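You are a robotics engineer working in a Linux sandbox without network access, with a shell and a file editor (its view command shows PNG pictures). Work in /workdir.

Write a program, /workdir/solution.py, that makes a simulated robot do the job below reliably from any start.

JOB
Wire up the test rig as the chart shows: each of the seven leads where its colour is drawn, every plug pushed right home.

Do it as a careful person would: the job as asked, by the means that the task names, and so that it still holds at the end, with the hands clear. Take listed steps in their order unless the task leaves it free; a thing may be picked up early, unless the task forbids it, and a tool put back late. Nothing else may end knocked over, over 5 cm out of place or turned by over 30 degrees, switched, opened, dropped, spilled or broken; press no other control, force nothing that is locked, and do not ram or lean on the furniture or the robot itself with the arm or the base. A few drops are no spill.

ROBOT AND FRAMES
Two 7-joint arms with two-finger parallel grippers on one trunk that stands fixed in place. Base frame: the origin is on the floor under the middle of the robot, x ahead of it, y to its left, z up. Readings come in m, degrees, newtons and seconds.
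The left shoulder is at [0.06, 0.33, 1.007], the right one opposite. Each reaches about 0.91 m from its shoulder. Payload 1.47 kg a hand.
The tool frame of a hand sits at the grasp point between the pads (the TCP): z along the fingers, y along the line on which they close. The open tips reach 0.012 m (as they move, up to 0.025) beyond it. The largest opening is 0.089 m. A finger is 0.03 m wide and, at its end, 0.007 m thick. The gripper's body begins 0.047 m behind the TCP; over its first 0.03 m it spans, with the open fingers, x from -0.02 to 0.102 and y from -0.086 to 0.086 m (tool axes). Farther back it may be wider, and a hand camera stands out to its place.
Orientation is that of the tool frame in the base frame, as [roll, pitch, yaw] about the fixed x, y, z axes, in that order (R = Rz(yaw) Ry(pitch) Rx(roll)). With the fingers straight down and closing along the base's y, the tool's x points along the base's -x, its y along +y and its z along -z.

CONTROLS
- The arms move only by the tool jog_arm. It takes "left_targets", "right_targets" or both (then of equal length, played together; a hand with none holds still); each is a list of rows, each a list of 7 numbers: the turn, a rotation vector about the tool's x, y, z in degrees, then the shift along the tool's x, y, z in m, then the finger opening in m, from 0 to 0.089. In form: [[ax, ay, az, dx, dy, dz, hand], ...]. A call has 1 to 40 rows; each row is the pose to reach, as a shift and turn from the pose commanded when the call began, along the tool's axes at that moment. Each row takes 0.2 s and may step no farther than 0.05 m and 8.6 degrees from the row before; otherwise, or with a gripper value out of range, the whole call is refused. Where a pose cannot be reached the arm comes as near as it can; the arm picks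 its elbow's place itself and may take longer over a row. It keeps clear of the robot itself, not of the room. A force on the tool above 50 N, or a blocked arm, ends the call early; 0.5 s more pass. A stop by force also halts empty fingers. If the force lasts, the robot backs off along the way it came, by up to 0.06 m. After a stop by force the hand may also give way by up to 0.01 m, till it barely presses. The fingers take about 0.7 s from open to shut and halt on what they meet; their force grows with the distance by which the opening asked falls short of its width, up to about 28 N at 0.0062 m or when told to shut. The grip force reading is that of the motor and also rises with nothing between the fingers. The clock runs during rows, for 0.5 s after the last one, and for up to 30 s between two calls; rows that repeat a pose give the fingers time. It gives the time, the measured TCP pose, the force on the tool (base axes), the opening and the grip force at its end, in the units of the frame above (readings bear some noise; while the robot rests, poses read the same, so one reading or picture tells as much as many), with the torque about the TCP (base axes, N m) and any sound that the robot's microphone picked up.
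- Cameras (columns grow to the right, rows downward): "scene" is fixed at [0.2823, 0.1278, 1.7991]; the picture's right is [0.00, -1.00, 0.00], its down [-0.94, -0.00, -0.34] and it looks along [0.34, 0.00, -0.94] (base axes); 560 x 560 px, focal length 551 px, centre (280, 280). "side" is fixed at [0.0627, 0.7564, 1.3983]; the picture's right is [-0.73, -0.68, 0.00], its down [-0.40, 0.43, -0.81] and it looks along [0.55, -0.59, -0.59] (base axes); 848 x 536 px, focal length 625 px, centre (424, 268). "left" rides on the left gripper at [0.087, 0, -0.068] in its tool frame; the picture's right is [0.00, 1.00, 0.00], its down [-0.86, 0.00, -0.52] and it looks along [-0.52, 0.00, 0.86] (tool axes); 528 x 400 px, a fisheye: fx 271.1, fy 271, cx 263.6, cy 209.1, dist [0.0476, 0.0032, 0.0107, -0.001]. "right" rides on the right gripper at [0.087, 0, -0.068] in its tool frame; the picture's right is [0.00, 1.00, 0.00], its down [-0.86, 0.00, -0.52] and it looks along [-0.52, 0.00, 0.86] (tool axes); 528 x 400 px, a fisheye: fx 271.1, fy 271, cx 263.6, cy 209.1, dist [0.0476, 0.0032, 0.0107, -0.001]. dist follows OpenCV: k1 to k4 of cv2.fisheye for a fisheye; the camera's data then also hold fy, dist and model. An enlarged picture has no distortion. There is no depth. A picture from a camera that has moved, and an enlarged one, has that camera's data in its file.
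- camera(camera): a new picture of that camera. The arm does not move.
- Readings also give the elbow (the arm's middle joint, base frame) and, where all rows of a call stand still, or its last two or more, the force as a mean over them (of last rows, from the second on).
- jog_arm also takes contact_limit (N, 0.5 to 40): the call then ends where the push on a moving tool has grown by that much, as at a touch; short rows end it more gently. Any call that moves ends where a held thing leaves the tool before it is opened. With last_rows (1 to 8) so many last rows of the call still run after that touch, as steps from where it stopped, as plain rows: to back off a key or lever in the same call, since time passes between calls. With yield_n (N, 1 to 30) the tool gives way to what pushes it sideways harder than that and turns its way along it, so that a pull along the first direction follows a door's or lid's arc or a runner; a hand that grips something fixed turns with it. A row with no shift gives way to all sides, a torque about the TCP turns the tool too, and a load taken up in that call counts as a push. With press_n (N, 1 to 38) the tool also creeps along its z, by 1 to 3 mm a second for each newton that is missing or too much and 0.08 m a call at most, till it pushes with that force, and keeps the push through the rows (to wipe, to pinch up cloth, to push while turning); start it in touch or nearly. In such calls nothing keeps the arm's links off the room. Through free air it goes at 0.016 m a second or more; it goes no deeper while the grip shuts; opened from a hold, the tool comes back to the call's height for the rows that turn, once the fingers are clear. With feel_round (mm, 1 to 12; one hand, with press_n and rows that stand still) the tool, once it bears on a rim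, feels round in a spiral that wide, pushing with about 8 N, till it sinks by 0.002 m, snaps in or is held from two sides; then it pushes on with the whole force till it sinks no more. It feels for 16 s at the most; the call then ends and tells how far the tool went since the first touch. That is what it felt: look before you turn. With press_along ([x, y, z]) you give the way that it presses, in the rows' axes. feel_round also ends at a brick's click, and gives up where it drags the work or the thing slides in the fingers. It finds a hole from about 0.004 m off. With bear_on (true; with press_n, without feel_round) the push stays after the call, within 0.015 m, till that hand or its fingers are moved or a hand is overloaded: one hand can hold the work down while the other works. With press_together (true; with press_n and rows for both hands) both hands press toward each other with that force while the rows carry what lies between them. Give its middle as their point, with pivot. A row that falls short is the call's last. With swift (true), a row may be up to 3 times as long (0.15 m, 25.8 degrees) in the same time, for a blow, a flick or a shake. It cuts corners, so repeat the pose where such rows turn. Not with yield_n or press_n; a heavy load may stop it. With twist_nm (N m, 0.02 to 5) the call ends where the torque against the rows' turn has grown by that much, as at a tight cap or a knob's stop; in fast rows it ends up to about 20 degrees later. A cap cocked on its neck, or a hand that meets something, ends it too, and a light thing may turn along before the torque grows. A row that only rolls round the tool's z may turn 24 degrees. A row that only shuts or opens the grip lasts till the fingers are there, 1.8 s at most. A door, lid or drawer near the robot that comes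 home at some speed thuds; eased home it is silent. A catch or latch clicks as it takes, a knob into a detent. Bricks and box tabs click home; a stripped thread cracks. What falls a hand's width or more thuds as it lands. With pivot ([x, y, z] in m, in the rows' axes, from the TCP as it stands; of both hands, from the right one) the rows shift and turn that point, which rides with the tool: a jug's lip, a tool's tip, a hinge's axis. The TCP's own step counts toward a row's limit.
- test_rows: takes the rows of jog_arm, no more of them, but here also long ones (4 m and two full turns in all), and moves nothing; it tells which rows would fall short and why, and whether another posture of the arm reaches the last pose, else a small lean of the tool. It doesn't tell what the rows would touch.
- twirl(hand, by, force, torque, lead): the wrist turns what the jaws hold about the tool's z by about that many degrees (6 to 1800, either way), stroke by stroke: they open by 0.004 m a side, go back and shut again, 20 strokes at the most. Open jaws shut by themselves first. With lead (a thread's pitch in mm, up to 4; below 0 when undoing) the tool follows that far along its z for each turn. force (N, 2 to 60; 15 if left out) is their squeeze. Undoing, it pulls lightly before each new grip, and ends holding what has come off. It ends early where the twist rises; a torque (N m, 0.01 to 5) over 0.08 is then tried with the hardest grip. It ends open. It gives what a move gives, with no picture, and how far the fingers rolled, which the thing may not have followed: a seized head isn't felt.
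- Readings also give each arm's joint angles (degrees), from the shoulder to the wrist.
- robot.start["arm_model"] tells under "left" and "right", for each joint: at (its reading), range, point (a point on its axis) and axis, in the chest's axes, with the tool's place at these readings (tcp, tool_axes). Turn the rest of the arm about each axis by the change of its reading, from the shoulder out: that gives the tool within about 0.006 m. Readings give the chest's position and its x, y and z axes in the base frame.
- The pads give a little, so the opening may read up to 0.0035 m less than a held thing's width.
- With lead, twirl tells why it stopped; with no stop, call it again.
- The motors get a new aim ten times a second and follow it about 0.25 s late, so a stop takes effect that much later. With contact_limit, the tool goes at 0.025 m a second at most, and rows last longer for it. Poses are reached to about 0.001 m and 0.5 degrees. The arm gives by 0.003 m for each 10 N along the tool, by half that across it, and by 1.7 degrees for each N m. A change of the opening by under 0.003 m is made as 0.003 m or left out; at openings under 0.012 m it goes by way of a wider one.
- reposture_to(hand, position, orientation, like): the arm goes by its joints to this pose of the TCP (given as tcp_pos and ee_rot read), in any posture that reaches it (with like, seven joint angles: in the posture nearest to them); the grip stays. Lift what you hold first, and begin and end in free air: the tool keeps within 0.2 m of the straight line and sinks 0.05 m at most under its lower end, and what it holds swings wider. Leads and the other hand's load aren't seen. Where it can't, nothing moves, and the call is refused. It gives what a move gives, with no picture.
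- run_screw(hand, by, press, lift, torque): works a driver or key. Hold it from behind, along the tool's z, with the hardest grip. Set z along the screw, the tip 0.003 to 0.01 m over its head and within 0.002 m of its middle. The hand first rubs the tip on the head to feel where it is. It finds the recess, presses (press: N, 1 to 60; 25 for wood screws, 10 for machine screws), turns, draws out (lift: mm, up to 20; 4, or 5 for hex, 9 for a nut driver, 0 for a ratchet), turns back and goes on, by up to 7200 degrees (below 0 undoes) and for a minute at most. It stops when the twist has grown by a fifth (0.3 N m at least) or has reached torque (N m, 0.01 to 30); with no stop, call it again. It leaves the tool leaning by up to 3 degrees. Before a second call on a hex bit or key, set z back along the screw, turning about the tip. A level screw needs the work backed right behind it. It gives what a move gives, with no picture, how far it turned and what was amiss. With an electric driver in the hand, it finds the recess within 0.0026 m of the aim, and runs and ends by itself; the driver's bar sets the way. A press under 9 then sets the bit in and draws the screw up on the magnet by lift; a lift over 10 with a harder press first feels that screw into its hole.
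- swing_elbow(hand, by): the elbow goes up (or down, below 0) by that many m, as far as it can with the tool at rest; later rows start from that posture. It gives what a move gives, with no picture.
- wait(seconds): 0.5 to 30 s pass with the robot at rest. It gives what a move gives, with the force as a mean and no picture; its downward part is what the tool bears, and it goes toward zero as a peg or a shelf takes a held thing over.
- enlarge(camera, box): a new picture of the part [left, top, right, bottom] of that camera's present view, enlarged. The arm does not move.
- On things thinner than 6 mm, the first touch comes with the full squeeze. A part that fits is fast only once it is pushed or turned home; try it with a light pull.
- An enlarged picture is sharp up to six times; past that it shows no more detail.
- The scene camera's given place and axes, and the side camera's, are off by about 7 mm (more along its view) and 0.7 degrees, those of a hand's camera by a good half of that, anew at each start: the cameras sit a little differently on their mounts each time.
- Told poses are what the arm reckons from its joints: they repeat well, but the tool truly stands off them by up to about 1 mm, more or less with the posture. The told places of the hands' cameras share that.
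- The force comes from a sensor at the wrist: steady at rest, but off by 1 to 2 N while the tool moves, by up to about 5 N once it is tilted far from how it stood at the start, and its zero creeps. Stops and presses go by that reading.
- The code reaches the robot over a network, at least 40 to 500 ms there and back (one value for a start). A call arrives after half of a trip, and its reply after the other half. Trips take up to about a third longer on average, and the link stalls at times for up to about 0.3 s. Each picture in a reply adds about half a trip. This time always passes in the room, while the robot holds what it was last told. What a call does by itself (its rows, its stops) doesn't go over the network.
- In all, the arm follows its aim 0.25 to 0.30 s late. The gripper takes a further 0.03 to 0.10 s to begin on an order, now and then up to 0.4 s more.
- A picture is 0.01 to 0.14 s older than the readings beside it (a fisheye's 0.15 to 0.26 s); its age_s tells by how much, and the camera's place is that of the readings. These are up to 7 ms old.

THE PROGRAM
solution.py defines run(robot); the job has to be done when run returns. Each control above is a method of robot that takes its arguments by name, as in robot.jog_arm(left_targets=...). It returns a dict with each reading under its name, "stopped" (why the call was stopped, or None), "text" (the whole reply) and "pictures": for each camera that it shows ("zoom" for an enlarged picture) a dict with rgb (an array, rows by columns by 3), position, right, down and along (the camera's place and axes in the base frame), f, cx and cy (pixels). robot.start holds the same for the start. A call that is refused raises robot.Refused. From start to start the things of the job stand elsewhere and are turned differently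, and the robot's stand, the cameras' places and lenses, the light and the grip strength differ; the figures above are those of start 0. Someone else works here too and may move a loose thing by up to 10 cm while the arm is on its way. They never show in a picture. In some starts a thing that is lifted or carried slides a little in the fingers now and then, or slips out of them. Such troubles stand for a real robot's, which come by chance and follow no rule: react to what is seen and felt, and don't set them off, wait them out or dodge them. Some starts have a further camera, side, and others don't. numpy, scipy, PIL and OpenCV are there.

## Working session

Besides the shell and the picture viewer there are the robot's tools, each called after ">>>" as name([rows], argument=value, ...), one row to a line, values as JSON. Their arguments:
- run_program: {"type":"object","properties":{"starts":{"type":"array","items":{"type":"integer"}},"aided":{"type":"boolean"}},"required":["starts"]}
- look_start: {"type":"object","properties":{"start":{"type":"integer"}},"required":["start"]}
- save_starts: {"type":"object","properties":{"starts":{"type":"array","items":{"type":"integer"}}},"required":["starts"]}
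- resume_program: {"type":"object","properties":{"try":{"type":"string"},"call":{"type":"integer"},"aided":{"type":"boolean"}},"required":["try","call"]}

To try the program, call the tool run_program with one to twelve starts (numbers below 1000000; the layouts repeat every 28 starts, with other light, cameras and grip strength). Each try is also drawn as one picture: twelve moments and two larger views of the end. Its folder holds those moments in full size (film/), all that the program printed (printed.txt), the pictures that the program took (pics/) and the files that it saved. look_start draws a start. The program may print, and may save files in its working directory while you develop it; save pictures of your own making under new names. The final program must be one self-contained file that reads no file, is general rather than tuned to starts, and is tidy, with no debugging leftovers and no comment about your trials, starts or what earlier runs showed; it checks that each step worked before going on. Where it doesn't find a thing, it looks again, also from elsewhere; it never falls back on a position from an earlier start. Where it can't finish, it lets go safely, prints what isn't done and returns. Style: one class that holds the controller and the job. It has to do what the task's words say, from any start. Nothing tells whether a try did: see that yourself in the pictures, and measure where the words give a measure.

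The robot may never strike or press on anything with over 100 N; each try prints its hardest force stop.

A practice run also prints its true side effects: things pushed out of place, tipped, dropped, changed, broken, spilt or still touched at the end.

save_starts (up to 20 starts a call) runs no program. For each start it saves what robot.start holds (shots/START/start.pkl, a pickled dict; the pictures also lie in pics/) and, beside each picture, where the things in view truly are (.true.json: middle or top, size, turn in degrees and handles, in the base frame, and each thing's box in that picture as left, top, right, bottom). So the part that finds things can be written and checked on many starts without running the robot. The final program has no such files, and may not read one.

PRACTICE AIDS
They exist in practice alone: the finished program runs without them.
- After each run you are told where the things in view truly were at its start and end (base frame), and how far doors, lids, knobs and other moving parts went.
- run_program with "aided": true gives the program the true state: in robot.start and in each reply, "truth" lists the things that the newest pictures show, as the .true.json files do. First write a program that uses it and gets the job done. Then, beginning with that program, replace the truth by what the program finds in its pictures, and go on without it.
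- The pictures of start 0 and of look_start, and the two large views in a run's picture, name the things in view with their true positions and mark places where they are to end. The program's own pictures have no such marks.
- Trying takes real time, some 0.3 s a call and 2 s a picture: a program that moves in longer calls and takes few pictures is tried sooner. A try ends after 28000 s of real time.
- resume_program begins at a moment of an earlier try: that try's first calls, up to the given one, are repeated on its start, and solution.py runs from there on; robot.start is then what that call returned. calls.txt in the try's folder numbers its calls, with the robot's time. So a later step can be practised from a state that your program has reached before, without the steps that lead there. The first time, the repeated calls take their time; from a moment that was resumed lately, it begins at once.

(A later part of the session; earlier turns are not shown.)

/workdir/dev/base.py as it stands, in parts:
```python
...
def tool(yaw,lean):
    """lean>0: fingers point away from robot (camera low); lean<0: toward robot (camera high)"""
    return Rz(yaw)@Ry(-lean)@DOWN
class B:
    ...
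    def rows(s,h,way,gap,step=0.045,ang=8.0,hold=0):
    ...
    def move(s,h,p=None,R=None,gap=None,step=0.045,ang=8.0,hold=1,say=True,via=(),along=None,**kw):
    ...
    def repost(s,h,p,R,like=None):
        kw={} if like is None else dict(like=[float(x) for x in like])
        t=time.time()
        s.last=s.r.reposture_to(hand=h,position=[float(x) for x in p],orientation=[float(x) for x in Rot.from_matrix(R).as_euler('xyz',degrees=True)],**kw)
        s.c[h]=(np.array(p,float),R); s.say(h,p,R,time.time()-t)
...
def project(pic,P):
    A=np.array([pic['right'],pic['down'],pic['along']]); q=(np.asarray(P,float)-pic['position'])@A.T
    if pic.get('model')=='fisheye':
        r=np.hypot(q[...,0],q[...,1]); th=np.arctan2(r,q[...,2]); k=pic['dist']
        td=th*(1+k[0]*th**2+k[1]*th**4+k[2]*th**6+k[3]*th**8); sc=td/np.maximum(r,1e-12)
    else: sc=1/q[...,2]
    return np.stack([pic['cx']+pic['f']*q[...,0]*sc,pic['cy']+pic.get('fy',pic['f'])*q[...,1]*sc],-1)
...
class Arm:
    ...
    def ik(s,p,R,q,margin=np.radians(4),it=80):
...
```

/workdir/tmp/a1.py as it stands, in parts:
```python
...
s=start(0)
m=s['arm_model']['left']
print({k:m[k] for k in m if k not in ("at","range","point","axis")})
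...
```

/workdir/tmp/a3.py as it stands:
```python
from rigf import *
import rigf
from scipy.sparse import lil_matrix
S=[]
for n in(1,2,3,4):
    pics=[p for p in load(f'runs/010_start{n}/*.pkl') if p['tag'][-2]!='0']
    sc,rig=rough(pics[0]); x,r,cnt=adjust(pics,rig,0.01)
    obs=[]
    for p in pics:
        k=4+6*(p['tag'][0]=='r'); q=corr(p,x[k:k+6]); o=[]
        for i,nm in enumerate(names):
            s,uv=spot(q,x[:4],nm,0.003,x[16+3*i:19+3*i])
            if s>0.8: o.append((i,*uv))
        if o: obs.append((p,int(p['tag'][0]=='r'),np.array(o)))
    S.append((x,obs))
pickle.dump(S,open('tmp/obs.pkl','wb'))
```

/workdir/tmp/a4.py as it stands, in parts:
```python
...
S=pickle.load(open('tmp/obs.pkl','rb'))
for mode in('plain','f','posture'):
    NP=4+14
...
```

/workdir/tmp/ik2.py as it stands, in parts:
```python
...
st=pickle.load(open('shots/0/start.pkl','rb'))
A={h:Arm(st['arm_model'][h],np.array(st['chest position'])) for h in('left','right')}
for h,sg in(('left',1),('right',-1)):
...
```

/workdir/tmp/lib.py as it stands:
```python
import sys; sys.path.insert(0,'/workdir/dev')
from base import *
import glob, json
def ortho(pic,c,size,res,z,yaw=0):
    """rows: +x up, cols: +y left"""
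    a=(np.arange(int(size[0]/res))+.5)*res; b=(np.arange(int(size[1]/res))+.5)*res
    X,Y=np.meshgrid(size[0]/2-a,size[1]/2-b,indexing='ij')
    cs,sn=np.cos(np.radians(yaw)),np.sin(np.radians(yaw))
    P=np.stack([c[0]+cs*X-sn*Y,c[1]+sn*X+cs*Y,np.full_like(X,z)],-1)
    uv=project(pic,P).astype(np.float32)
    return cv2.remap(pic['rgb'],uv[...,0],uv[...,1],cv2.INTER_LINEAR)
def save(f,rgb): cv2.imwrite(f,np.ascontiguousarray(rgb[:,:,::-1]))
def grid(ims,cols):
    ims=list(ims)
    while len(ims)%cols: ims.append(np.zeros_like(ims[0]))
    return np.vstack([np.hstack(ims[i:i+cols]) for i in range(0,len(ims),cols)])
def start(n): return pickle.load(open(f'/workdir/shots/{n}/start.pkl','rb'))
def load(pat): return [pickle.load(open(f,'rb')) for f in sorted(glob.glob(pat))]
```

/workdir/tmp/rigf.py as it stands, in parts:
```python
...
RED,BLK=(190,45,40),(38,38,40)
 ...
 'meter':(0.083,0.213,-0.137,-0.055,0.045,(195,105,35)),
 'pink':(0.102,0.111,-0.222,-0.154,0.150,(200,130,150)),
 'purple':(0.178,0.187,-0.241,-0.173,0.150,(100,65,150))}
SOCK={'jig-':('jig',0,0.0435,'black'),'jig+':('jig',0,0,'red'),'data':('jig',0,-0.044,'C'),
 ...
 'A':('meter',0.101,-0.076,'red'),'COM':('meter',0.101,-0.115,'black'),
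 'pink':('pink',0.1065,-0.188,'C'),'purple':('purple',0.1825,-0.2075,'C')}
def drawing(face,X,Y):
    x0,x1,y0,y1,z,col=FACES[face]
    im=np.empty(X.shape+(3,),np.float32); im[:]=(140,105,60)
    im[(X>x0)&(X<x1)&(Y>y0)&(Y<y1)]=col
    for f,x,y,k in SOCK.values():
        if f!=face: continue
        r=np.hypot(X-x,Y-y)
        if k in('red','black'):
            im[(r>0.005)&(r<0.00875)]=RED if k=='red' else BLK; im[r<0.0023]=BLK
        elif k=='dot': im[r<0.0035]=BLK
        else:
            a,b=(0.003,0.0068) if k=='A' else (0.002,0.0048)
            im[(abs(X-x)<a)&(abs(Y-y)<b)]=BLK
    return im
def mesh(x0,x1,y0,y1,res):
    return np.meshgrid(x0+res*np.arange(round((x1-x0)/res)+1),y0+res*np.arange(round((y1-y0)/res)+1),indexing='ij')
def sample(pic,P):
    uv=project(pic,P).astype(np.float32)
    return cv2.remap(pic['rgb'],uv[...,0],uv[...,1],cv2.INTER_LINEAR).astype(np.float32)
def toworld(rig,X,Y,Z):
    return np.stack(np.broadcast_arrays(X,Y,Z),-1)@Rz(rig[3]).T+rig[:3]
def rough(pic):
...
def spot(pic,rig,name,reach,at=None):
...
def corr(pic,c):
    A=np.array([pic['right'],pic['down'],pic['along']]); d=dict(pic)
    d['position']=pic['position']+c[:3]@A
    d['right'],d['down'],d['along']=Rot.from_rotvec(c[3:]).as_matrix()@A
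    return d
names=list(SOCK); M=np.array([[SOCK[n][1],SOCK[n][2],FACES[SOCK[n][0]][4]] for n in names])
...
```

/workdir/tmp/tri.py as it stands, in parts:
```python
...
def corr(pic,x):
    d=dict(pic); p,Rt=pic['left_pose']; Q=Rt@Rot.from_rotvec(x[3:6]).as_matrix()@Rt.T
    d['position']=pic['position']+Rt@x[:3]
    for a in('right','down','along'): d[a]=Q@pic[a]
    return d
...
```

View /workdir/tmp/m.png

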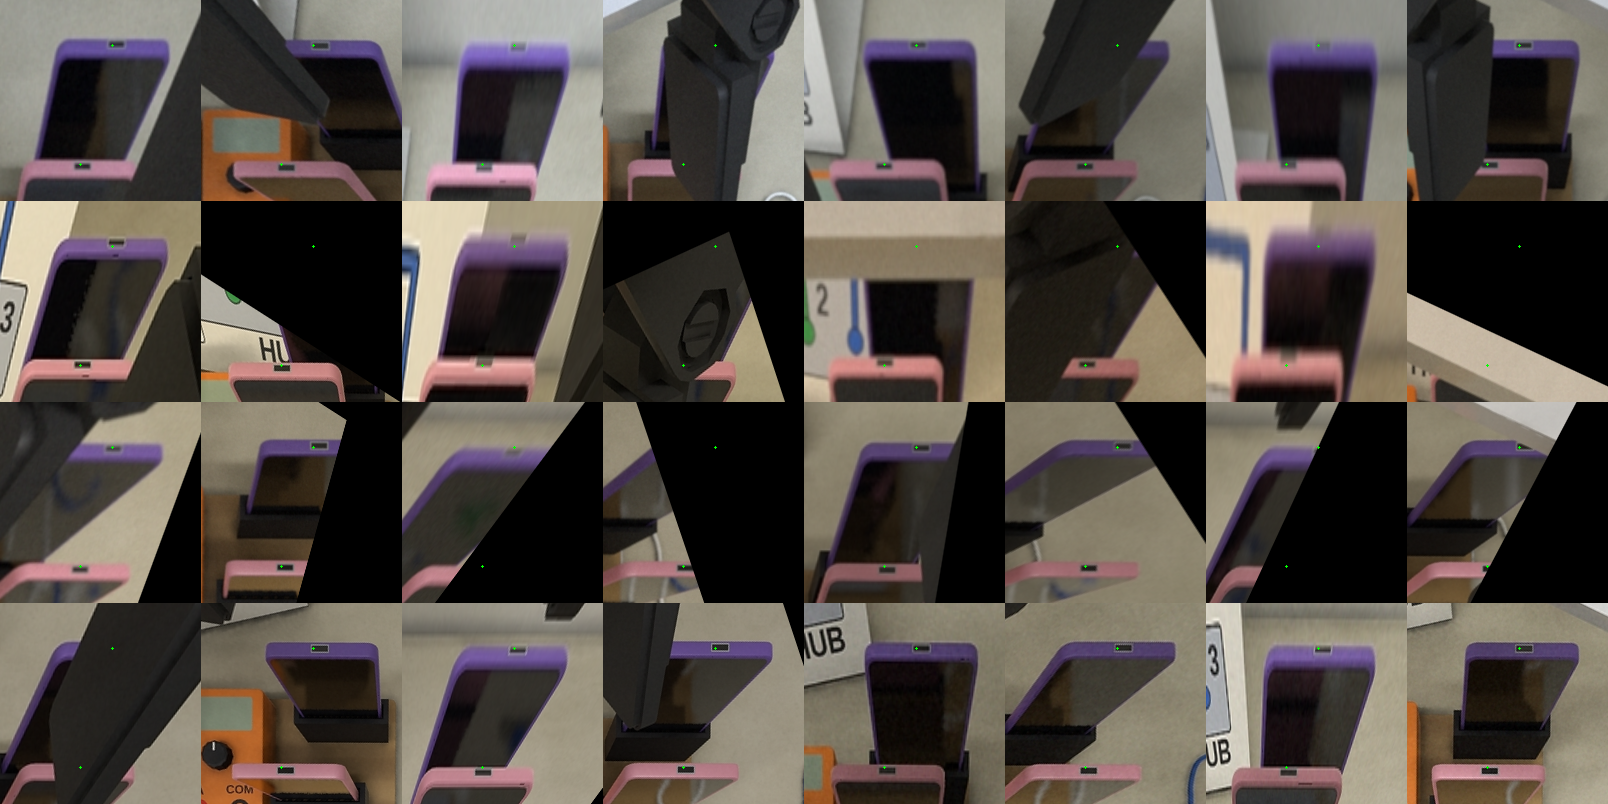

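```bash
cd /workdir; python3 - <<'E'
s=open('tmp/rigf.py').read()
s=s.replace("""            im[(abs(X-x)<a)&(abs(Y-y)<b)]=BLK""","""            im[(abs(X-x)<a+0.0008)&(abs(Y-y)<b+0.0008)]=(150,150,150); im[(abs(X-x)<a)&(abs(Y-y)<b)]=BLK""")
s=s.replace("(0.003,0.0068) if k=='A' else (0.002,0.0048)","(0.0027,0.0065) if k=='A' else (0.0017,0.0046)")
s=s.replace("'pink':(0.102,0.111,-0.222,-0.154,0.150","'pink':(0.107,0.116,-0.222,-0.157,0.150").replace("'purple':(0.178,0.187,-0.241,-0.173,0.150","'purple':(0.179,0.188,-0.242,-0.177,0.150")
s=s.replace("'pink',0.1065,-0.188","'pink',0.1114,-0.1895").replace("'purple',0.1825,-0.2075","'purple',0.1835,-0.2095")
open('tmp/rigf.py','w').write(s)
E
sed -i 's/s>0.8:/s>0.72:/' tmp/a3.py; python3 tmp/a3.py; sed -i "s/for mode in('plain','f','posture')/for mode in('posture',)/" tmp/a4.py; python3 tmp/a4.py; python3 - <<'E'
import sys; sys.path.insert(0,'/workdir/tmp')
from rigf import *
S=pickle.load(open('/workdir/tmp/obs.pkl','rb'))
for x,obs in S:
    print([ (p['tag'],[round(float(spot(corr(p,x[4+6*k:10+6*k]),x[:4],n,0.004)[0]),2) for n in('pink','purple')]) for p,k,o in obs])
E
```

```text
posture 0.37686290667542854 0.8383050973170487 209.19138784137022
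[[ -0.4   3.4  -5.6   2.5   5.3  -0.4   3.7   2.2  -0.5  -4.9  -8.3  -0.7  -0.    0. ]
 [ -0.2  -0.    4.2  -4.4   5.   -5.3  -4.5   2.3  -0.5  -4.3  -1.1   2.2   0.   -0. ]
 [  2.4   5.    0.    3.2   3.4   0.9   2.4   0.8  -5.8  -3.   -3.8   3.3   0.   -0. ]
 [ -0.6  -0.6   5.9   0.7 -14.9   4.6  -3.8   2.8  -8.2   0.9  -8.3   1.1   0.    0. ]]
{'jig-': [0.0, 43.2, 36.8], 'jig+': [-0.0, -0.0, 36.9], 'data': [0.0, -44.2, 37.5], 'h12': [-23.8, -122.4, 35.5], 'h1': [-23.8, -158.6, 35.4], 'h2': [-23.8, -193.6, 35.6], 'h3': [-23.8, -228.8, 35.6], 's+': [100.5, 46.3, 70.7], 's-': [100.5, 11.1, 70.8], 's12': [100.5, -24.0, 71.2], 'A': [100.5, -75.2, 44.9], 'COM': [100.4, -113.4, 44.8], 'pink': [111.6, -188.5, 149.4], 'purple': [184.8, -208.5, 149.7]}
[('left1f', [0.68, 0.57]), ('left1z', [0.87, 0.74]), ('left2z', [0.95, 0.81]), ('left3z', [0.54, 0.55]), ('left4z', [0.31, 0.28]), ('right1f', [0.76, 0.45]), ('right1z', [0.88, 0.61]), ('right2z', [0.9, 0.17]), ('right3z', [0.51, 0.44]), ('right4z', [0.34, 0.8])]
[('left1f', [0.71, 0.31]), ('left1z', [0.78, 0.8]), ('left2z', [0.84, 0.0]), ('left3z', [0.32, 0.5]), ('left4z', [0.58, 0.14]), ('right1f', [0.42, 0.17]), ('right1z', [0.69, 0.19]), ('right2z', [0.71, 0.13]), ('right3z', [0.31, 0.23]), ('right4z', [0.28, 0.0])]
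[('left1f', [0.89, 0.44]), ('left1z', [0.97, 0.71]), ('left2z', [0.95, 0.85]), ('left3z', [0.27, 0.48]), ('left4z', [0.24, 0.0]), ('right1f', [0.84, 0.57]), ('right1z', [0.91, 0.75]), ('right2z', [0.98, 0.7]), ('right3z', [0.17, 0.21]), ('right4z', [0.31, 0.55])]
[('left1f', [0.26, 0.19]), ('left1z', [0.3, 0.35]), ('left2z', [0.95, 0.82]), ('left3z', [0.78, 0.79]), ('left4z', [0.95, 0.82]), ('right1f', [0.79, 0.62]), ('right1z', [0.9, 0.8]), ('right2z', [0.96, 0.81]), ('right3z', [0.77, 0.74]), ('right4z', [0.93, 0.77])]
```

```bash
cd /workdir; ls runs/004_start0/*.pkl | xargs -n1 basename | tr '\n' ' '; cat > tmp/a6.py <<'E'
from rigf import *
out=[]
for n in range(28):
    s=start(n); r=[rough(s['pictures'][c]) for c in('left','right','scene')]
    out.append(max(r[:2],key=lambda a:a[0])[1])
    print(n,[(round(float(a),2),b[[0,1,3]].round(3).tolist()) for a,b in r])
pickle.dump(out,open('tmp/rigs.pkl','wb'))
E
python3 tmp/a6.py
```

```text
001_grip0.089.pkl 002_grip0.03.pkl 003_grip0.012.pkl 004_grip0.0.pkl 005_left.pkl 006_zleft.pkl 007_gripb0.089.pkl 008_gripb0.03.pkl 009_gripb0.012.pkl 010_right.pkl 011_left.pkl 012_zleft.pkl 013_left.pkl 014_zleft.pkl 015_left.pkl 016_zleft.pkl 017_left.pkl 018_zleft.pkl 019_left.pkl 020_zleft.pkl 021_left.pkl 022_zleft.pkl 0 [(0.35, [0.571, 0.183, 0.0]), (0.27, [0.565, 0.18, 0.0]), (0.38, [0.565, 0.195, 0.0])]
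1 [(0.26, [0.426, 0.263, -6.0]), (0.33, [0.514, 0.225, 0.0]), (0.38, [0.52, 0.231, 0.0])]
2 [(0.26, [0.622, 0.183, 0.0]), (0.26, [0.613, 0.186, 0.0]), (0.41, [0.622, 0.195, 0.0])]
3 [(0.34, [0.46, 0.084, 0.0]), (0.27, [0.469, 0.075, 0.0]), (0.21, [0.424, 0.088, 15.0])]
4 [(0.38, [0.466, 0.174, 0.0]), (0.27, [0.466, 0.174, 0.0]), (0.42, [0.487, 0.165, 0.0])]
5 [(0.32, [0.571, 0.078, 0.0]), (0.27, [0.565, 0.084, 0.0]), (0.38, [0.559, 0.081, 0.0])]
6 [(0.31, [0.613, 0.237, 0.0]), (0.24, [0.616, 0.231, 0.0]), (0.38, [0.622, 0.225, 0.0])]
7 [(0.24, [0.568, 0.033, 0.0]), (0.26, [0.568, 0.027, 0.0]), (0.25, [0.563, 0.07, 3.0])]
8 [(0.38, [0.466, 0.183, 0.0]), (0.32, [0.46, 0.189, 0.0]), (0.38, [0.454, 0.168, 0.0])]
9 [(0.3, [0.514, 0.138, 0.0]), (0.34, [0.517, 0.129, 0.0]), (0.38, [0.517, 0.123, 0.0])]
10 [(0.35, [0.568, 0.084, 0.0]), (0.3, [0.562, 0.081, 0.0]), (0.43, [0.568, 0.066, 0.0])]
11 [(0.26, [0.565, 0.231, 0.0]), (0.36, [0.571, 0.234, 0.0]), (0.34, [0.565, 0.231, 0.0])]
12 [(0.34, [0.613, 0.135, 0.0]), (0.27, [0.625, 0.132, 0.0]), (0.39, [0.625, 0.138, 0.0])]
13 [(0.36, [0.562, 0.078, 0.0]), (0.27, [0.568, 0.087, 0.0]), (0.43, [0.565, 0.081, 0.0])]
14 [(0.32, [0.514, 0.183, 0.0]), (0.33, [0.514, 0.183, 0.0]), (0.32, [0.508, 0.189, 0.0])]
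15 [(0.33, [0.514, 0.036, 0.0]), (0.35, [0.52, 0.033, 0.0]), (0.41, [0.523, 0.042, 0.0])]
16 [(0.3, [0.466, 0.036, 0.0]), (0.35, [0.466, 0.027, 0.0]), (0.26, [0.355, 0.255, 0.0])]
17 [(0.16, [0.754, 0.36, 0.0]), (0.27, [0.565, 0.228, 0.0]), (0.23, [0.488, -0.009, -3.0])]
18 [(0.34, [0.562, 0.186, 0.0]), (0.27, [0.562, 0.183, 0.0]), (0.36, [0.574, 0.18, 0.0])]
19 [(0.31, [0.568, 0.129, 0.0]), (0.31, [0.565, 0.129, 0.0]), (0.39, [0.571, 0.132, 0.0])]
20 [(0.39, [0.469, 0.186, 0.0]), (0.31, [0.463, 0.171, 0.0]), (0.4, [0.481, 0.183, 0.0])]
21 [(0.34, [0.565, 0.078, 0.0]), (0.29, [0.565, 0.084, 0.0]), (0.45, [0.565, 0.084, 0.0])]
22 [(0.3, [0.511, 0.033, 0.0]), (0.35, [0.511, 0.027, 0.0]), (0.22, [0.526, 0.021, 0.0])]
23 [(0.36, [0.514, 0.129, 0.0]), (0.24, [0.517, 0.126, 0.0]), (0.43, [0.505, 0.138, 0.0])]
24 [(0.36, [0.466, 0.183, 0.0]), (0.34, [0.469, 0.177, 0.0]), (0.41, [0.472, 0.186, 0.0])]
25 [(0.28, [0.571, 0.138, 0.0]), (0.28, [0.565, 0.135, 0.0]), (0.37, [0.568, 0.141, 0.0])]
26 [(0.35, [0.511, 0.183, 0.0]), (0.36, [0.514, 0.18, 0.0]), (0.41, [0.517, 0.165, 0.0])]
27 [(0.33, [0.61, 0.189, 0.0]), (0.28, [0.619, 0.183, 0.0]), (0.38, [0.631, 0.183, 0.0])]
```

```bash
cd /workdir; cat > tmp/a7.py <<'E'
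from lib import *
ims=[]
for f in ('003_grip0.012','009_gripb0.012','010_right'):
    p=load(f'runs/004_start0/{f}.pkl')[0]; t,R=p['left_pose']
    v=R.T@(p['position']-t); print(f,v)
    for plane in ('xz','yz'):
        if (plane=='xz')!=(abs(v[1])>abs(v[0])): continue
        a=np.arange(-0.13,0.13,0.0004); z=np.arange(-0.22,0.05,0.0004); Z,A=np.meshgrid(z,a,indexing='ij')
        L=np.stack([A,0*A,Z] if plane=='xz' else [0*A,A,Z],-1)
        uv=project(p,t+L@R.T).astype(np.float32); im=cv2.remap(p['rgb'],uv[...,0],uv[...,1],cv2.INTER_LINEAR)
        im=(255*(im/255)**0.6).astype(np.uint8)
        for g in np.arange(-0.12,0.121,0.02):
            c=int((g+0.13)/0.0004); cv2.line(im,(c,0),(c,im.shape[0]),(255,0,255),1); cv2.putText(im,f'{g*1000:.0f}',(c+2,12),0,0.4,(255,255,0))
        for g in np.arange(-0.22,0.05,0.02):
            c=int((g+0.22)/0.0004); cv2.line(im,(0,c),(im.shape[1],c),(255,0,255),1); cv2.putText(im,f'{g*1000:.0f}',(2,c-2),0,0.4,(255,255,0))
        ims.append(im)
save('tmp/m.png',grid(ims,3))
E
python3 tmp/a7.py
```

```text
003_grip0.012 [ 0.3766  0.0369 -0.0181]
009_gripb0.012 [ 0.0374 -0.3768 -0.0164]
010_right [ 0.0374 -0.3768 -0.0164]
```

View /workdir/tmp/m.png

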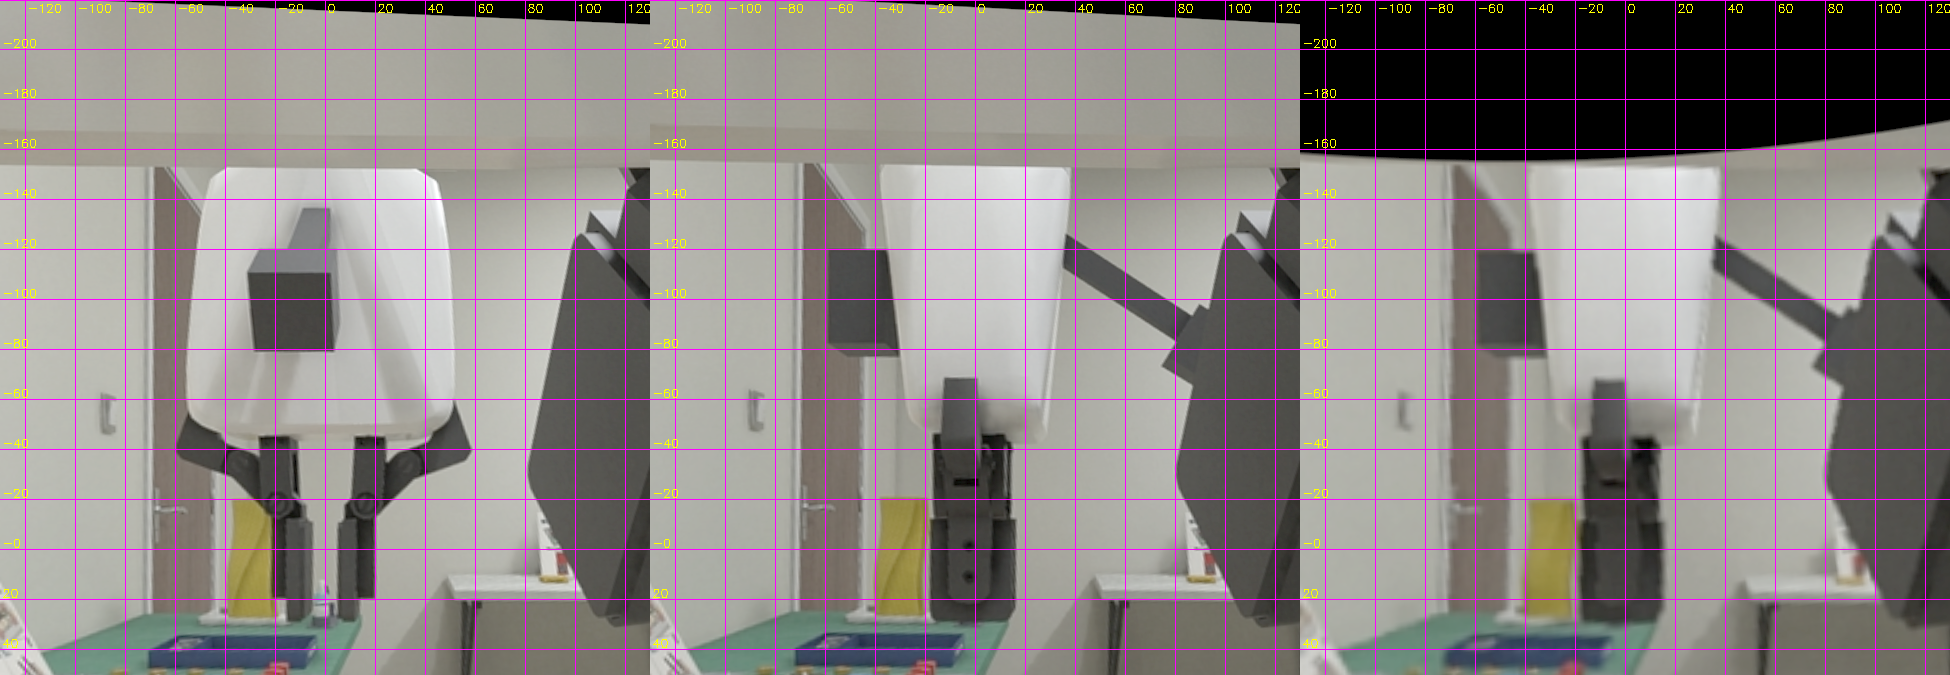

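```bash
cd /workdir; cat > tmp/a8.py <<'E'
from rigf import *
s=start(0)
arms={h:Arm(s['arm_model'][h],np.array(s['chest position'])) for h in('left','right')}
print('right model',np.array(s['arm_model']['right']['axis']).round(2).tolist(),s['arm_model']['right']['range'])
rng=np.random.default_rng(0)
def best(h,p,R,n=14):
    A=arms[h]; out=[]
    for i in range(n):
        q=np.radians([-30,40,50,90,-30,88,-140])+rng.normal(0,0.5,7)*[1,.5,1,.5,1,.5,.5]
        q,ok=A.ik(p,R,q)
        if ok: out.append((np.degrees(np.minimum(q-A.lim[:,0],A.lim[:,1]-q)).min(),np.degrees(q).round()))
    return max(out,key=lambda a:a[0]) if out else None
for rx,ry in((0.616,0.232),(0.616,0.132),(0.566,0.032),(0.466,0.032),(0.466,0.182)):
    print(rx,ry)
    for h,ns in(('left',('s+','COM','h12','data','jig-')),('right',('data','h3','purple'))):
        for n in ns:
            W=M[names.index(n)]+[rx,ry,0.75]+[-0.02,0,0.035]
            print('  ',h,n,best(h,W,tool(0,33)))
E
python3 tmp/a8.py; cat > tmp/a9.py <<'E'
from rigf import *
from collections import defaultdict
D=defaultdict(list)
for n in (1,2,3,4):
    T=json.load(open(glob.glob(f'shots/{n}/pics/*scene.true.json')[0]))['things']
    S=pickle.load(open('tmp/obs.pkl','rb'))[n-1][0]
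    ims=[]
    for f in('002_left0z','009_right0z'):
        p=load(f'runs/010_start{n}/{f}.pkl')[0]; k=4+6*(f[4]=='r'); p=corr(p,S[k:k+6])
        for t in T:
            if 'plug' not in t['name']: continue
            X,Y=mesh(-0.05,0.035,-0.016,0.016,0.0003)
            im=sample(p,toworld(np.r_[t['centre'],t['yaw']-90],X,Y,0.003))
            if (im.sum(2)==0).mean()<0.05: D[t['name']].append(im.astype(np.uint8))
ims=[]
for k,v in D.items(): ims+=(v+[v[0]*0]*8)[:8]
save('tmp/m.png',grid(ims,16))
E
python3 tmp/a9.py
```

```text
right model [[0.0, 0.0, 1.0], [-0.8, 0.59, 0.0], [-0.21, -0.29, 0.93], [-0.62, 0.78, 0.1], [0.78, 0.63, -0.04], [-0.63, 0.78, -0.0], [0.0, -0.0, -1.0]] [[-175.0, 175.0], [-116.0, 118.0], [-175.0, 175.0], [-3.0, 181.0], [-175.0, 175.0], [-95.0, 178.0], [-175.0, 175.0]]
0.616 0.232
   left s+ (np.float64(56.1733013692116), array([ -55.,   55.,   71.,  110.,  -92.,   42., -119.]))
   left COM (np.float64(70.64383033945138), array([ -19.,   45.,   46.,  101.,  -82.,   35., -104.]))
   left h12 (np.float64(56.077157230658536), array([-24.,  28.,  49., 125., -89.,  29., -84.]))
   left data (np.float64(55.0789615057132), array([-35.,  28.,  49., 126., -92.,  23., -91.]))
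   left jig- (np.float64(52.49099593471559), array([-32.,  21.,  31., 129., -91.,   7., -97.]))
   right data (np.float64(65.36924283445542), array([ 40.,  53.,  14.,  72., -53.,  45., -98.]))
   right h3 (np.float64(68.7313434432407), array([-11.,  41.,  54., 112., -88.,  46., -82.]))
   right purple (np.float64(50.598681836343296), array([   5.,   67.,   63.,   50.,  -82.,   65., -124.]))
0.616 0.132
   left s+ (np.float64(64.67768438651106), array([ -34.,   45.,   57.,  105.,  -83.,   37., -110.]))
   left COM (np.float64(71.20337873267523), array([   2.,   46.,   34.,   89.,  -71.,   37., -104.]))
   left h12 (np.float64(67.36590576927271), array([-12.,  40.,  54., 114., -88.,  44., -82.]))
   left data (np.float64(62.59365587558696), array([-26.,  38.,  56., 118., -91.,  38., -87.]))
   left jig- (np.float64(55.77066359115275), array([-30.,  27.,  45., 125., -90.,  22., -91.]))
   right data (np.float64(79.1807927628926), array([ 31.,  39.,  13.,  95., -59.,  34., -94.]))
   right h3 (np.float64(56.9578457335271), array([-20.,  28.,  47., 124., -88.,  30., -84.]))
   right purple (np.float64(51.481794389768474), array([ -14.,   58.,   62.,   71.,  -78.,   57., -124.]))
0.566 0.032
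   left s+ (np.float64(73.00061299650424), array([-17.,  36.,  48., 108., -78.,  36., -99.]))
   left COM (np.float64(71.8863450942073), array([ 21.,  46.,  24.,  85., -63.,  39., -99.]))
   left h12 (np.float64(75.01063145803036), array([  7.,  41.,  48., 106., -82.,  50., -77.]))
   left data (np.float64(66.0475460612856), array([-12.,  41.,  58., 115., -89.,  48., -79.]))
   left jig- (np.float64(54.92490626166988), array([-24.,  30.,  56., 126., -90.,  36., -80.]))
   right data (np.float64(62.62786241589871), array([-16.,  39.,  59., 118., -90.,  46., -79.]))
   right h3 (np.float64(42.18688996614833), array([-10.,  10.,  20., 139., -97.,   8., -77.]))
   right purple (np.float64(53.54736539401596), array([ -38.,   49.,   69.,   96.,  -78.,   49., -121.]))
0.466 0.032
   left s+ (np.float64(54.11433435377532), array([-27.,  24.,  59., 127., -81.,  33., -87.]))
   left COM (np.float64(77.35065124974537), array([  7.,  41.,  46., 103., -80.,  48., -82.]))
   left h12 (np.float64(61.78825105738405), array([  5.,  35.,  58., 119., -83.,  55., -66.]))
   left data (np.float64(51.14838250488246), array([-11.,  27.,  61., 130., -85.,  44., -68.]))
   left jig- (np.float64(39.0064262038044), array([-34.,  16.,  70., 142., -89.,  32., -69.]))
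   right data (np.float64(47.47909142017727), array([-16.,  24.,  62., 134., -85.,  41., -68.]))
   right h3 (np.float64(27.20750288965591), array([ -37.,   -8.,   51.,  154., -109.,    2.,  -56.]))
   right purple (np.float64(55.85677405304542), array([ -45.,   20.,   64.,  121.,  -60.,   29., -119.]))
0.466 0.182
   left s+ (np.float64(42.622134591122155), array([-71.,  33.,  83., 138., -93.,  32., -97.]))
   left COM (np.float64(55.82058259065401), array([-23.,  29.,  56., 125., -88.,  36., -82.]))
   left h12 (np.float64(37.598305058924346), array([-38.,  23.,  80., 143., -90.,  41., -66.]))
   left data (np.float64(32.75919526897467), array([-22.,   2.,  46., 148., -91.,  14., -69.]))
   left jig- (np.float64(31.3068853530972), array([ -56.,   -4.,   64.,  150., -116.,    1.,  -55.]))
   right data (np.float64(73.94569149048988), array([ 13.,  42.,  54., 107., -82.,  58., -70.]))
   right h3 (np.float64(38.9215908530811), array([-32.,  19.,  75., 142., -88.,  38., -66.]))
   right purple (np.float64(71.75689351558987), array([ -21.,   36.,   64.,  104.,  -73.,   50., -103.]))
```

View /workdir/tmp/m.png

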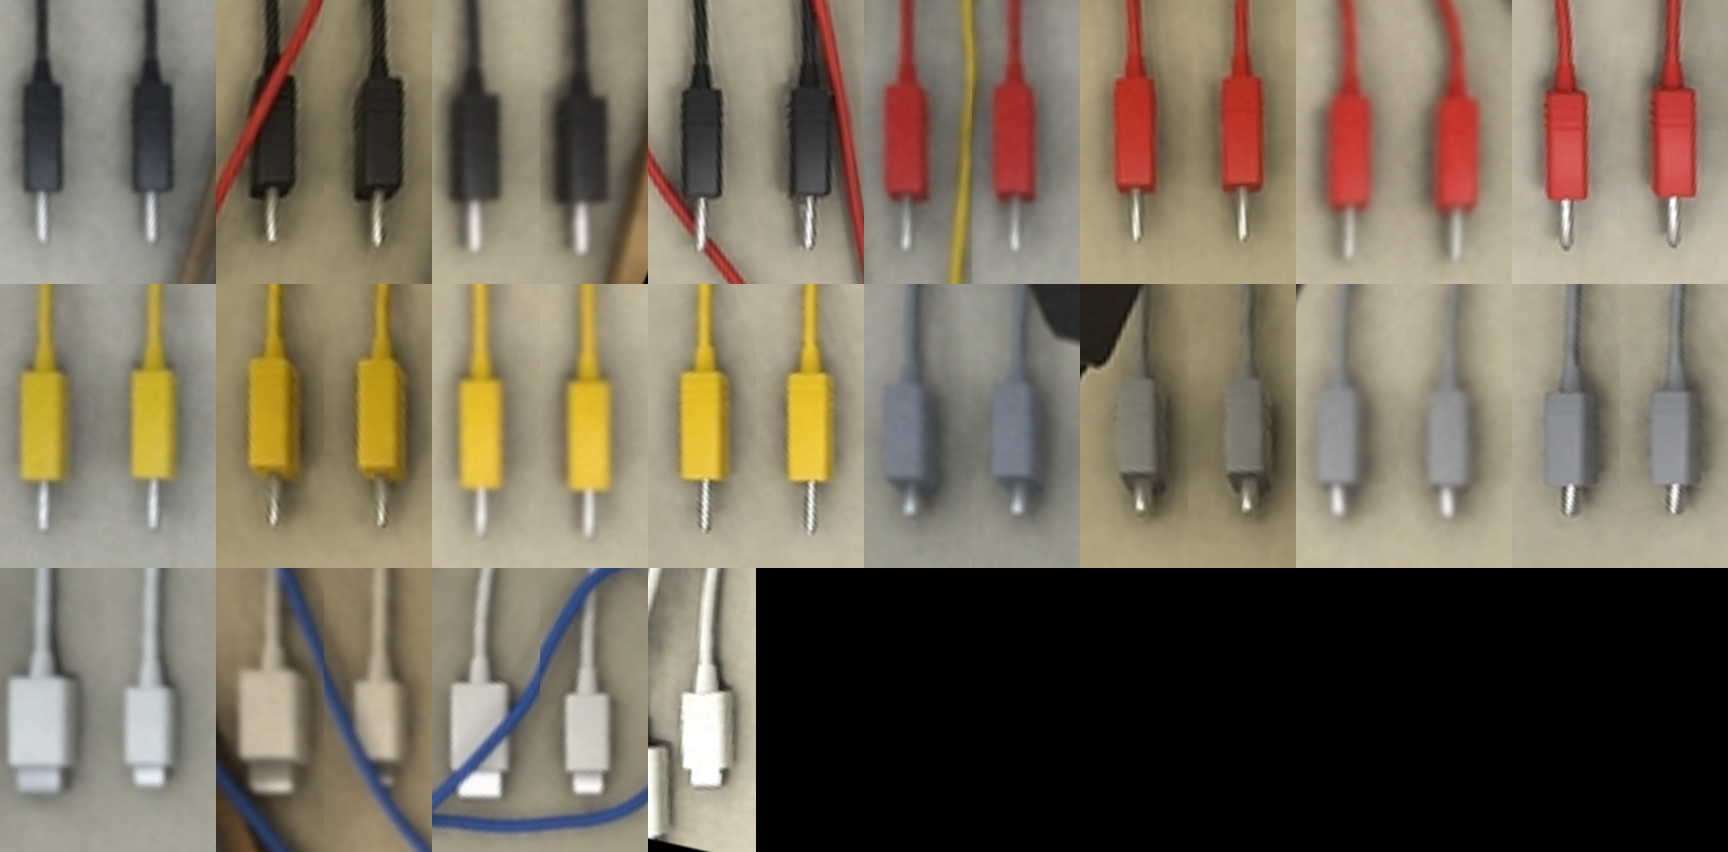

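```bash
cd /workdir; cat > tmp/a10.py <<'E'
from rigf import *
from collections import defaultdict
D=defaultdict(list)
def feat(im):
    L=np.log(im+6.0); return np.stack([L.mean(-1),L[...,0]-L[...,1],L[...,2]-L[...,1]],-1)
rigs=pickle.load(open('tmp/rigs.pkl','rb'))
for n in range(28):
    s=start(n)
    for c in('left','right'):
        p=s['pictures'][c]; T=json.load(open(glob.glob(f'shots/{n}/pics/*{c}.true.json')[0]))['things']
        rig=rigs[n]
        X,Y=mesh(-0.12,0.15,0.08,0.35,0.003) if c=='left' else mesh(-0.12,0.15,-0.55,-0.27,0.003)
        im=sample(p,toworld(rig,X,Y,0)); tab=np.median(feat(im[im.sum(2)>0]),0)
        D['table'].append(tab)
        X,Y=mesh(0.04,0.06,-0.2,0.0,0.003); D['wood'].append(np.median(feat(sample(p,toworld(rig,X,Y,0.012))).reshape(-1,3),0)-tab)
        for t in T:
            if 'plug' not in t['name'] or (t['centre'][1]>rig[1])!=(c=='left'): continue
            X,Y=mesh(-0.045,0.035,-0.04,0.04,0.001)
            im=sample(p,toworld(np.r_[t['centre'],t['yaw']-90],X,Y,0.003))
            if (im.sum(2)==0).any(): continue
            F=feat(im); loc=np.median(F.reshape(-1,3),0)
            if abs(loc-tab)[1:].max()>0.1 or abs(loc-tab)[0]>0.4: continue
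            m=cv2.blur(F,(5,16)); v=np.sqrt(np.maximum(cv2.blur(F*F,(5,16))-m*m,0)).sum(2)
            sc=(np.linalg.norm((m-loc)*[1,2,2],axis=2)-2*v)[32:48,32:48]; i,j=np.unravel_index(sc.argmax(),sc.shape)
            D[t['name']].append(m[32+i,32+j]-loc)
        if c=='right':
            X,Y=mesh(-0.12,0.15,-0.55,-0.27,0.001); F=cv2.blur(feat(sample(p,toworld(rig,X,Y,0.005))),(4,4)).reshape(-1,3)-tab
            F=F[F[:,0]>-1.3]
            D['blue'].append(np.median(F[np.argsort(-F[:,2])[:120]],0)); D['green'].append(np.median(F[np.argsort(F[:,1]+F[:,2])[:120]],0))
for k,v in D.items():
    print(k,len(v),*[np.percentile(v,q,axis=0).round(2) for q in(3,15,50,85,97)])
E
python3 tmp/a10.py
```

```text
table 56 [ 4.86 -0.01 -0.24] [ 4.9   0.01 -0.19] [ 4.99  0.05 -0.15] [ 5.07  0.08 -0.12] [ 5.14  0.1  -0.07]
wood 56 [-0.48  0.15 -0.28] [-0.44  0.18 -0.27] [-0.38  0.2  -0.26] [-0.33  0.2  -0.25] [-0.3   0.2  -0.18]
black plug 47 [-1.19 -0.05  0.1 ] [-1.14 -0.04  0.1 ] [-1.04 -0.03  0.11] [-0.93 -0.02  0.13] [-0.82 -0.    0.13]
red plug 54 [-0.68  1.06 -0.03] [-0.64  1.09 -0.01] [-0.58  1.12  0.  ] [-0.5   1.15  0.02] [-0.45  1.15  0.03]
yellow plug 56 [-0.94  0.08 -1.57] [-0.29  0.11 -1.33] [-0.19  0.12 -1.21] [-0.13  0.13 -1.13] [-0.07  0.17 -1.02]
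grey plug 56 [-0.79 -0.06  0.01] [-0.73 -0.05  0.04] [-0.15 -0.04  0.12] [-0.03 -0.01  0.14] [0.02 0.01 0.15]
white plug 56 [ 0.31 -0.05  0.08] [ 0.34 -0.04  0.09] [ 0.37 -0.04  0.1 ] [ 0.44 -0.03  0.11] [ 0.49 -0.03  0.11]
blue 28 [-0.7  -0.6   0.68] [-0.64 -0.59  0.74] [-0.51 -0.57  0.75] [-0.43 -0.55  0.77] [-0.37 -0.44  0.77]
green 28 [-0.74 -0.87 -0.51] [-0.71 -0.86 -0.5 ] [-0.58 -0.84 -0.49] [-0.52 -0.83 -0.48] [-0.48 -0.81 -0.47]
```

```bash
cd /workdir; cat > dev/e7.py <<'E'
def run(robot):
    b=B(robot); h='left'
    def q(tag): print(tag,[round(x) for x in b.last[h+'_joint angles']],np.round(b.last[h+'_elbow'],2),b.last['clock'],'OUT' if 'out of reach' in b.last['text'] else '',b.last['stopped'] or '')
    b.say=lambda *a,**k:None
    b.repost('right',[0.25,-0.50,1.08],tool(0,0),[-70,30,70,130,-50,60,-120]); print(b.last['right_joint angles'],b.last['clock'])
    b.repost(h,[0.40,0.40,1.08],tool(0,0),[-60,30,60,120,-50,60,-120]); q('re')
    r=robot.test_rows(left_targets=[[0,0,0,-0.1,0,0,0.05],[0,0,0,-0.6,0,0,0.05]]); print({k:v for k,v in r.items()})
    r=robot.test_rows(left_targets=[[0,0,100,0,0,0,0.05]]); print(r['text'])
    r=robot.test_rows(left_targets=[[0,0,-100,0,0,0,0.05]]); print(r['text'])
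    for p,y,l in(([0.62,0.5,0.95],0,0),([0.62,0.5,0.95],-35,0),([0.5,0.26,0.9],90,0),([0.5,0.26,0.9],90,-57),([0.55,0.15,0.98],0,33),([0.68,-0.05,0.98],0,33),([0.45,0.3,0.95],0,-20),([0.45,0.4,0.9],0,-57),([0.5,0.4,0.95],120,0),([0.5,0.4,0.95],240,0),([0.5,0.4,0.95],120,0),([0.40,0.40,1.08],0,0)):
        t=time.time(); r=robot.test_rows(left_targets=b.rows(h,[(np.array(p),tool(y,l))],0.05,9,400)); t=time.time()-t
        b.move(h,p,tool(y,l),say=False); q(f'{p} {y} {l} {t:.1f}')
E
cat dev/base.py dev/e7.py > solution.py
```

```text
(no output)
```

>>> run_program(starts=[1])

```text
start 1: the program ran to its end; ended at 47 s after 29 calls; force stops 0; side effects: none; picture: runs/011_start1/film.png
truly, at the start (base frame, m): black lead middle [0.607, 0.377, 0.753]; black plug middle [0.479, 0.355, 0.756], turned -73.0 degrees; black plug middle [0.489, 0.323, 0.756], turned -73.0 degrees; red lead middle [0.678, 0.469, 0.754]; red plug middle [0.549, 0.458, 0.756], turned -79.0 degrees; red plug middle [0.556, 0.425, 0.756], turned -78.0 degrees; yellow lead middle [0.572, 0.465, 0.753]; yellow plug middle [0.443, 0.46, 0.756], turned -80.0 degrees; yellow plug middle [0.448, 0.427, 0.756], turned -80.0 degrees; grey lead middle [0.695, 0.613, 0.753]; grey plug middle [0.57, 0.6, 0.756], turned -76.0 degrees; grey plug middle [0.578, 0.567, 0.756], turned -76.0 degrees; white lead middle [0.594, -0.075, 0.752]; white plug middle [0.47, -0.055, 0.754], turned -91.0 degrees; white plug middle [0.469, -0.089, 0.754], turned -91.0 degrees; blue lead middle [0.616, -0.158, 0.752]
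truly, at the end (base frame, m): black lead middle [0.607, 0.377, 0.753]; black plug middle [0.479, 0.355, 0.756], turned -73.0 degrees; black plug middle [0.489, 0.323, 0.756], turned -73.0 degrees; red lead middle [0.678, 0.469, 0.754]; red plug middle [0.549, 0.458, 0.756], turned -79.0 degrees; red plug middle [0.556, 0.425, 0.756], turned -78.0 degrees; yellow lead middle [0.572, 0.465, 0.753]; yellow plug middle [0.443, 0.46, 0.756], turned -80.0 degrees; yellow plug middle [0.448, 0.427, 0.756], turned -80.0 degrees; grey lead middle [0.695, 0.613, 0.753]; grey plug middle [0.57, 0.6, 0.756], turned -76.0 degrees; grey plug middle [0.578, 0.567, 0.756], turned -76.0 degrees; white lead middle [0.594, -0.075, 0.752]; white plug middle [0.47, -0.055, 0.754], turned -91.0 degrees; white plug middle [0.469, -0.089, 0.754], turned -91.0 degrees; blue lead middle [0.616, -0.158, 0.752]
[-145.6, 67.9, 144.3, 131.0, -35.0, 108.5, -173.4] 4.4
re [-106, 58, 131, 119, -41, 103, -149] [0.03 0.56 1.19] 11.1  
{'stopped': None, 'text': 'left hand would fall short: row 2 (row 2: joint 7 at its end (1 is at the shoulder); short by 0.302 m and 0.0 degrees; no clear posture reaches the last pose from here)', 'left hand would fall short': 'row 2 (row 2: joint 7 at its end (1 is at the shoulder); short by 0.302 m and 0.0 degrees; no clear posture reaches the last pose from here)', 'pictures': {}}
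left hand would fall short: row 1 (row 1: the arm would meet the robot's body; short by 0.0 m and 36.0 degrees; another posture of the arm reaches the last pose)
every row is in reach
[0.62, 0.5, 0.95] 0 0 0.2 [-69, 58, 86, 85, -57, 89, -165] [0.2  0.54 1.16] 13.4  
[0.62, 0.5, 0.95] -35 0 0.3 [-65, 83, 112, 84, -85, 112, -176] [0.23 0.57 1.06] 14.9 OUT 
[0.5, 0.26, 0.9] 90 0 0.2 [-65, 83, 108, 121, -74, 102, -30] [0.23 0.57 1.06] 18.5  
[0.5, 0.26, 0.9] 90 -57 1.0 [-90, 105, 96, 126, -52, 70, -59] [0.11 0.61 0.94] 20.9  
[0.55, 0.15, 0.98] 0 33 0.2 [-60, 64, 109, 128, -90, 78, -104] [0.23 0.53 1.15] 24.8  
[0.68, -0.05, 0.98] 0 33 1.0 [-7, 65, 85, 75, -96, 80, -110] [0.33 0.31 1.13] 27.0  
[0.45, 0.3, 0.95] 0 -20 0.2 [-66, 74, 108, 110, -52, 113, -126] [0.22 0.56 1.11] 29.8  
[0.45, 0.4, 0.9] 0 -57 1.0 [-51, 77, 85, 75, -44, 139, -141] [0.28 0.52 1.07] 31.6  
[0.5, 0.4, 0.95] 120 0 0.2 [-94, 43, 102, 120, -44, 76, -35] [0.1  0.53 1.23] 35.7  
[0.5, 0.4, 0.95] 240 0 1.0 [-108, 16, 104, 123, -17, 62, 65] [0.09 0.41 1.29] 39.5  
[0.5, 0.4, 0.95] 120 0 0.2 [-94, 44, 102, 120, -45, 76, -34] [0.1  0.53 1.22] 43.4  
[0.4, 0.4, 1.08] 0 0 1.0 [-94, 69, 132, 117, -49, 113, -140] [0.08 0.59 1.14] 47.2
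```

```bash
cd /workdir; grep -h "^   >" runs/00[5-9]*/printed.txt | sed 's/[-0-9.]\+/N/g' | sort | uniq -c | sort -rn | head -20; grep -h -B1 -A4 "heard" runs/009*/printed.txt | cut -c1-260 | head -24; cat > tmp/a11.py <<'E'
from rigf import *
S=pickle.load(open('tmp/obs.pkl','rb')); ims=[]
for n,f in((4,'001_left0f'),(4,'008_right0f')):
    x=S[n-1][0]; p=load(f'runs/010_start{n}/{f}.pkl')[0]; k=4+6*(f[4]=='r'); p=corr(p,x[k:k+6])
    y0=0.0 if f[4]=='l' else -0.85
    X,Y=mesh(-0.2,0.3,y0,y0+0.65,0.001)
    im=sample(p,toworld(np.r_[x[:2],0.75,x[3]],X,Y,0.0))[::-1,::-1].astype(np.uint8).copy()
    for g in np.arange(-0.2,0.3,0.05): r=int((0.3-g)*1000); cv2.line(im,(0,r),(12,r),(255,0,255)); cv2.putText(im,f'{g:.2f}',(14,r+4),0,0.4,(255,0,255))
    for g in np.arange(y0,y0+0.65,0.05): c=int((y0+0.65-g)*1000); cv2.line(im,(c,488),(c,500),(255,0,255)); cv2.putText(im,f'{g:.2f}',(c-15,484),0,0.4,(255,0,255))
    ims.append(im)
for n,c in((17,'scene'),(0,'side')):
    im=start(n)['pictures'][c]['rgb']; ims.append(cv2.resize(im,ims[0].shape[1::-1]))
save('tmp/m.png',grid(ims,2))
E
python3 tmp/a11.py
```

```text
      4    > heard: snap
      3    > stopped in row N (right hand): the force on the tool changed by as much as was asked; the commanded pose now lies on the row's line, as far along as the tool got
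      3    > heard: pop
      2    > stopped in row N (left hand): the force on the tool changed by as much as was asked; the commanded pose now lies on the row's line, as far along as the tool got
      1    > the right tool went since the first touch: [N, N, N]
      1    > the left tool went since the first touch: [N, N, N]
      1    > stopped in row N (right hand): it sank and bears again, or is held from two sides; the commanded pose is now the measured one
      1    > stopped in row N (left hand): it sank and bears again, or is held from two sides; the commanded pose is now the measured one
   > the right tool went since the first touch: [-0.003, -0.0004, -0.0089]
   > heard: snap
   > stopped in row 3 (right hand): it sank and bears again, or is held from two sides; the commanded pose is now the measured one
   T [([0.542, 0.024, 0.794], -90.0, 4), ([0.551, -0.153, 0.754], -100.0, 90)]
```

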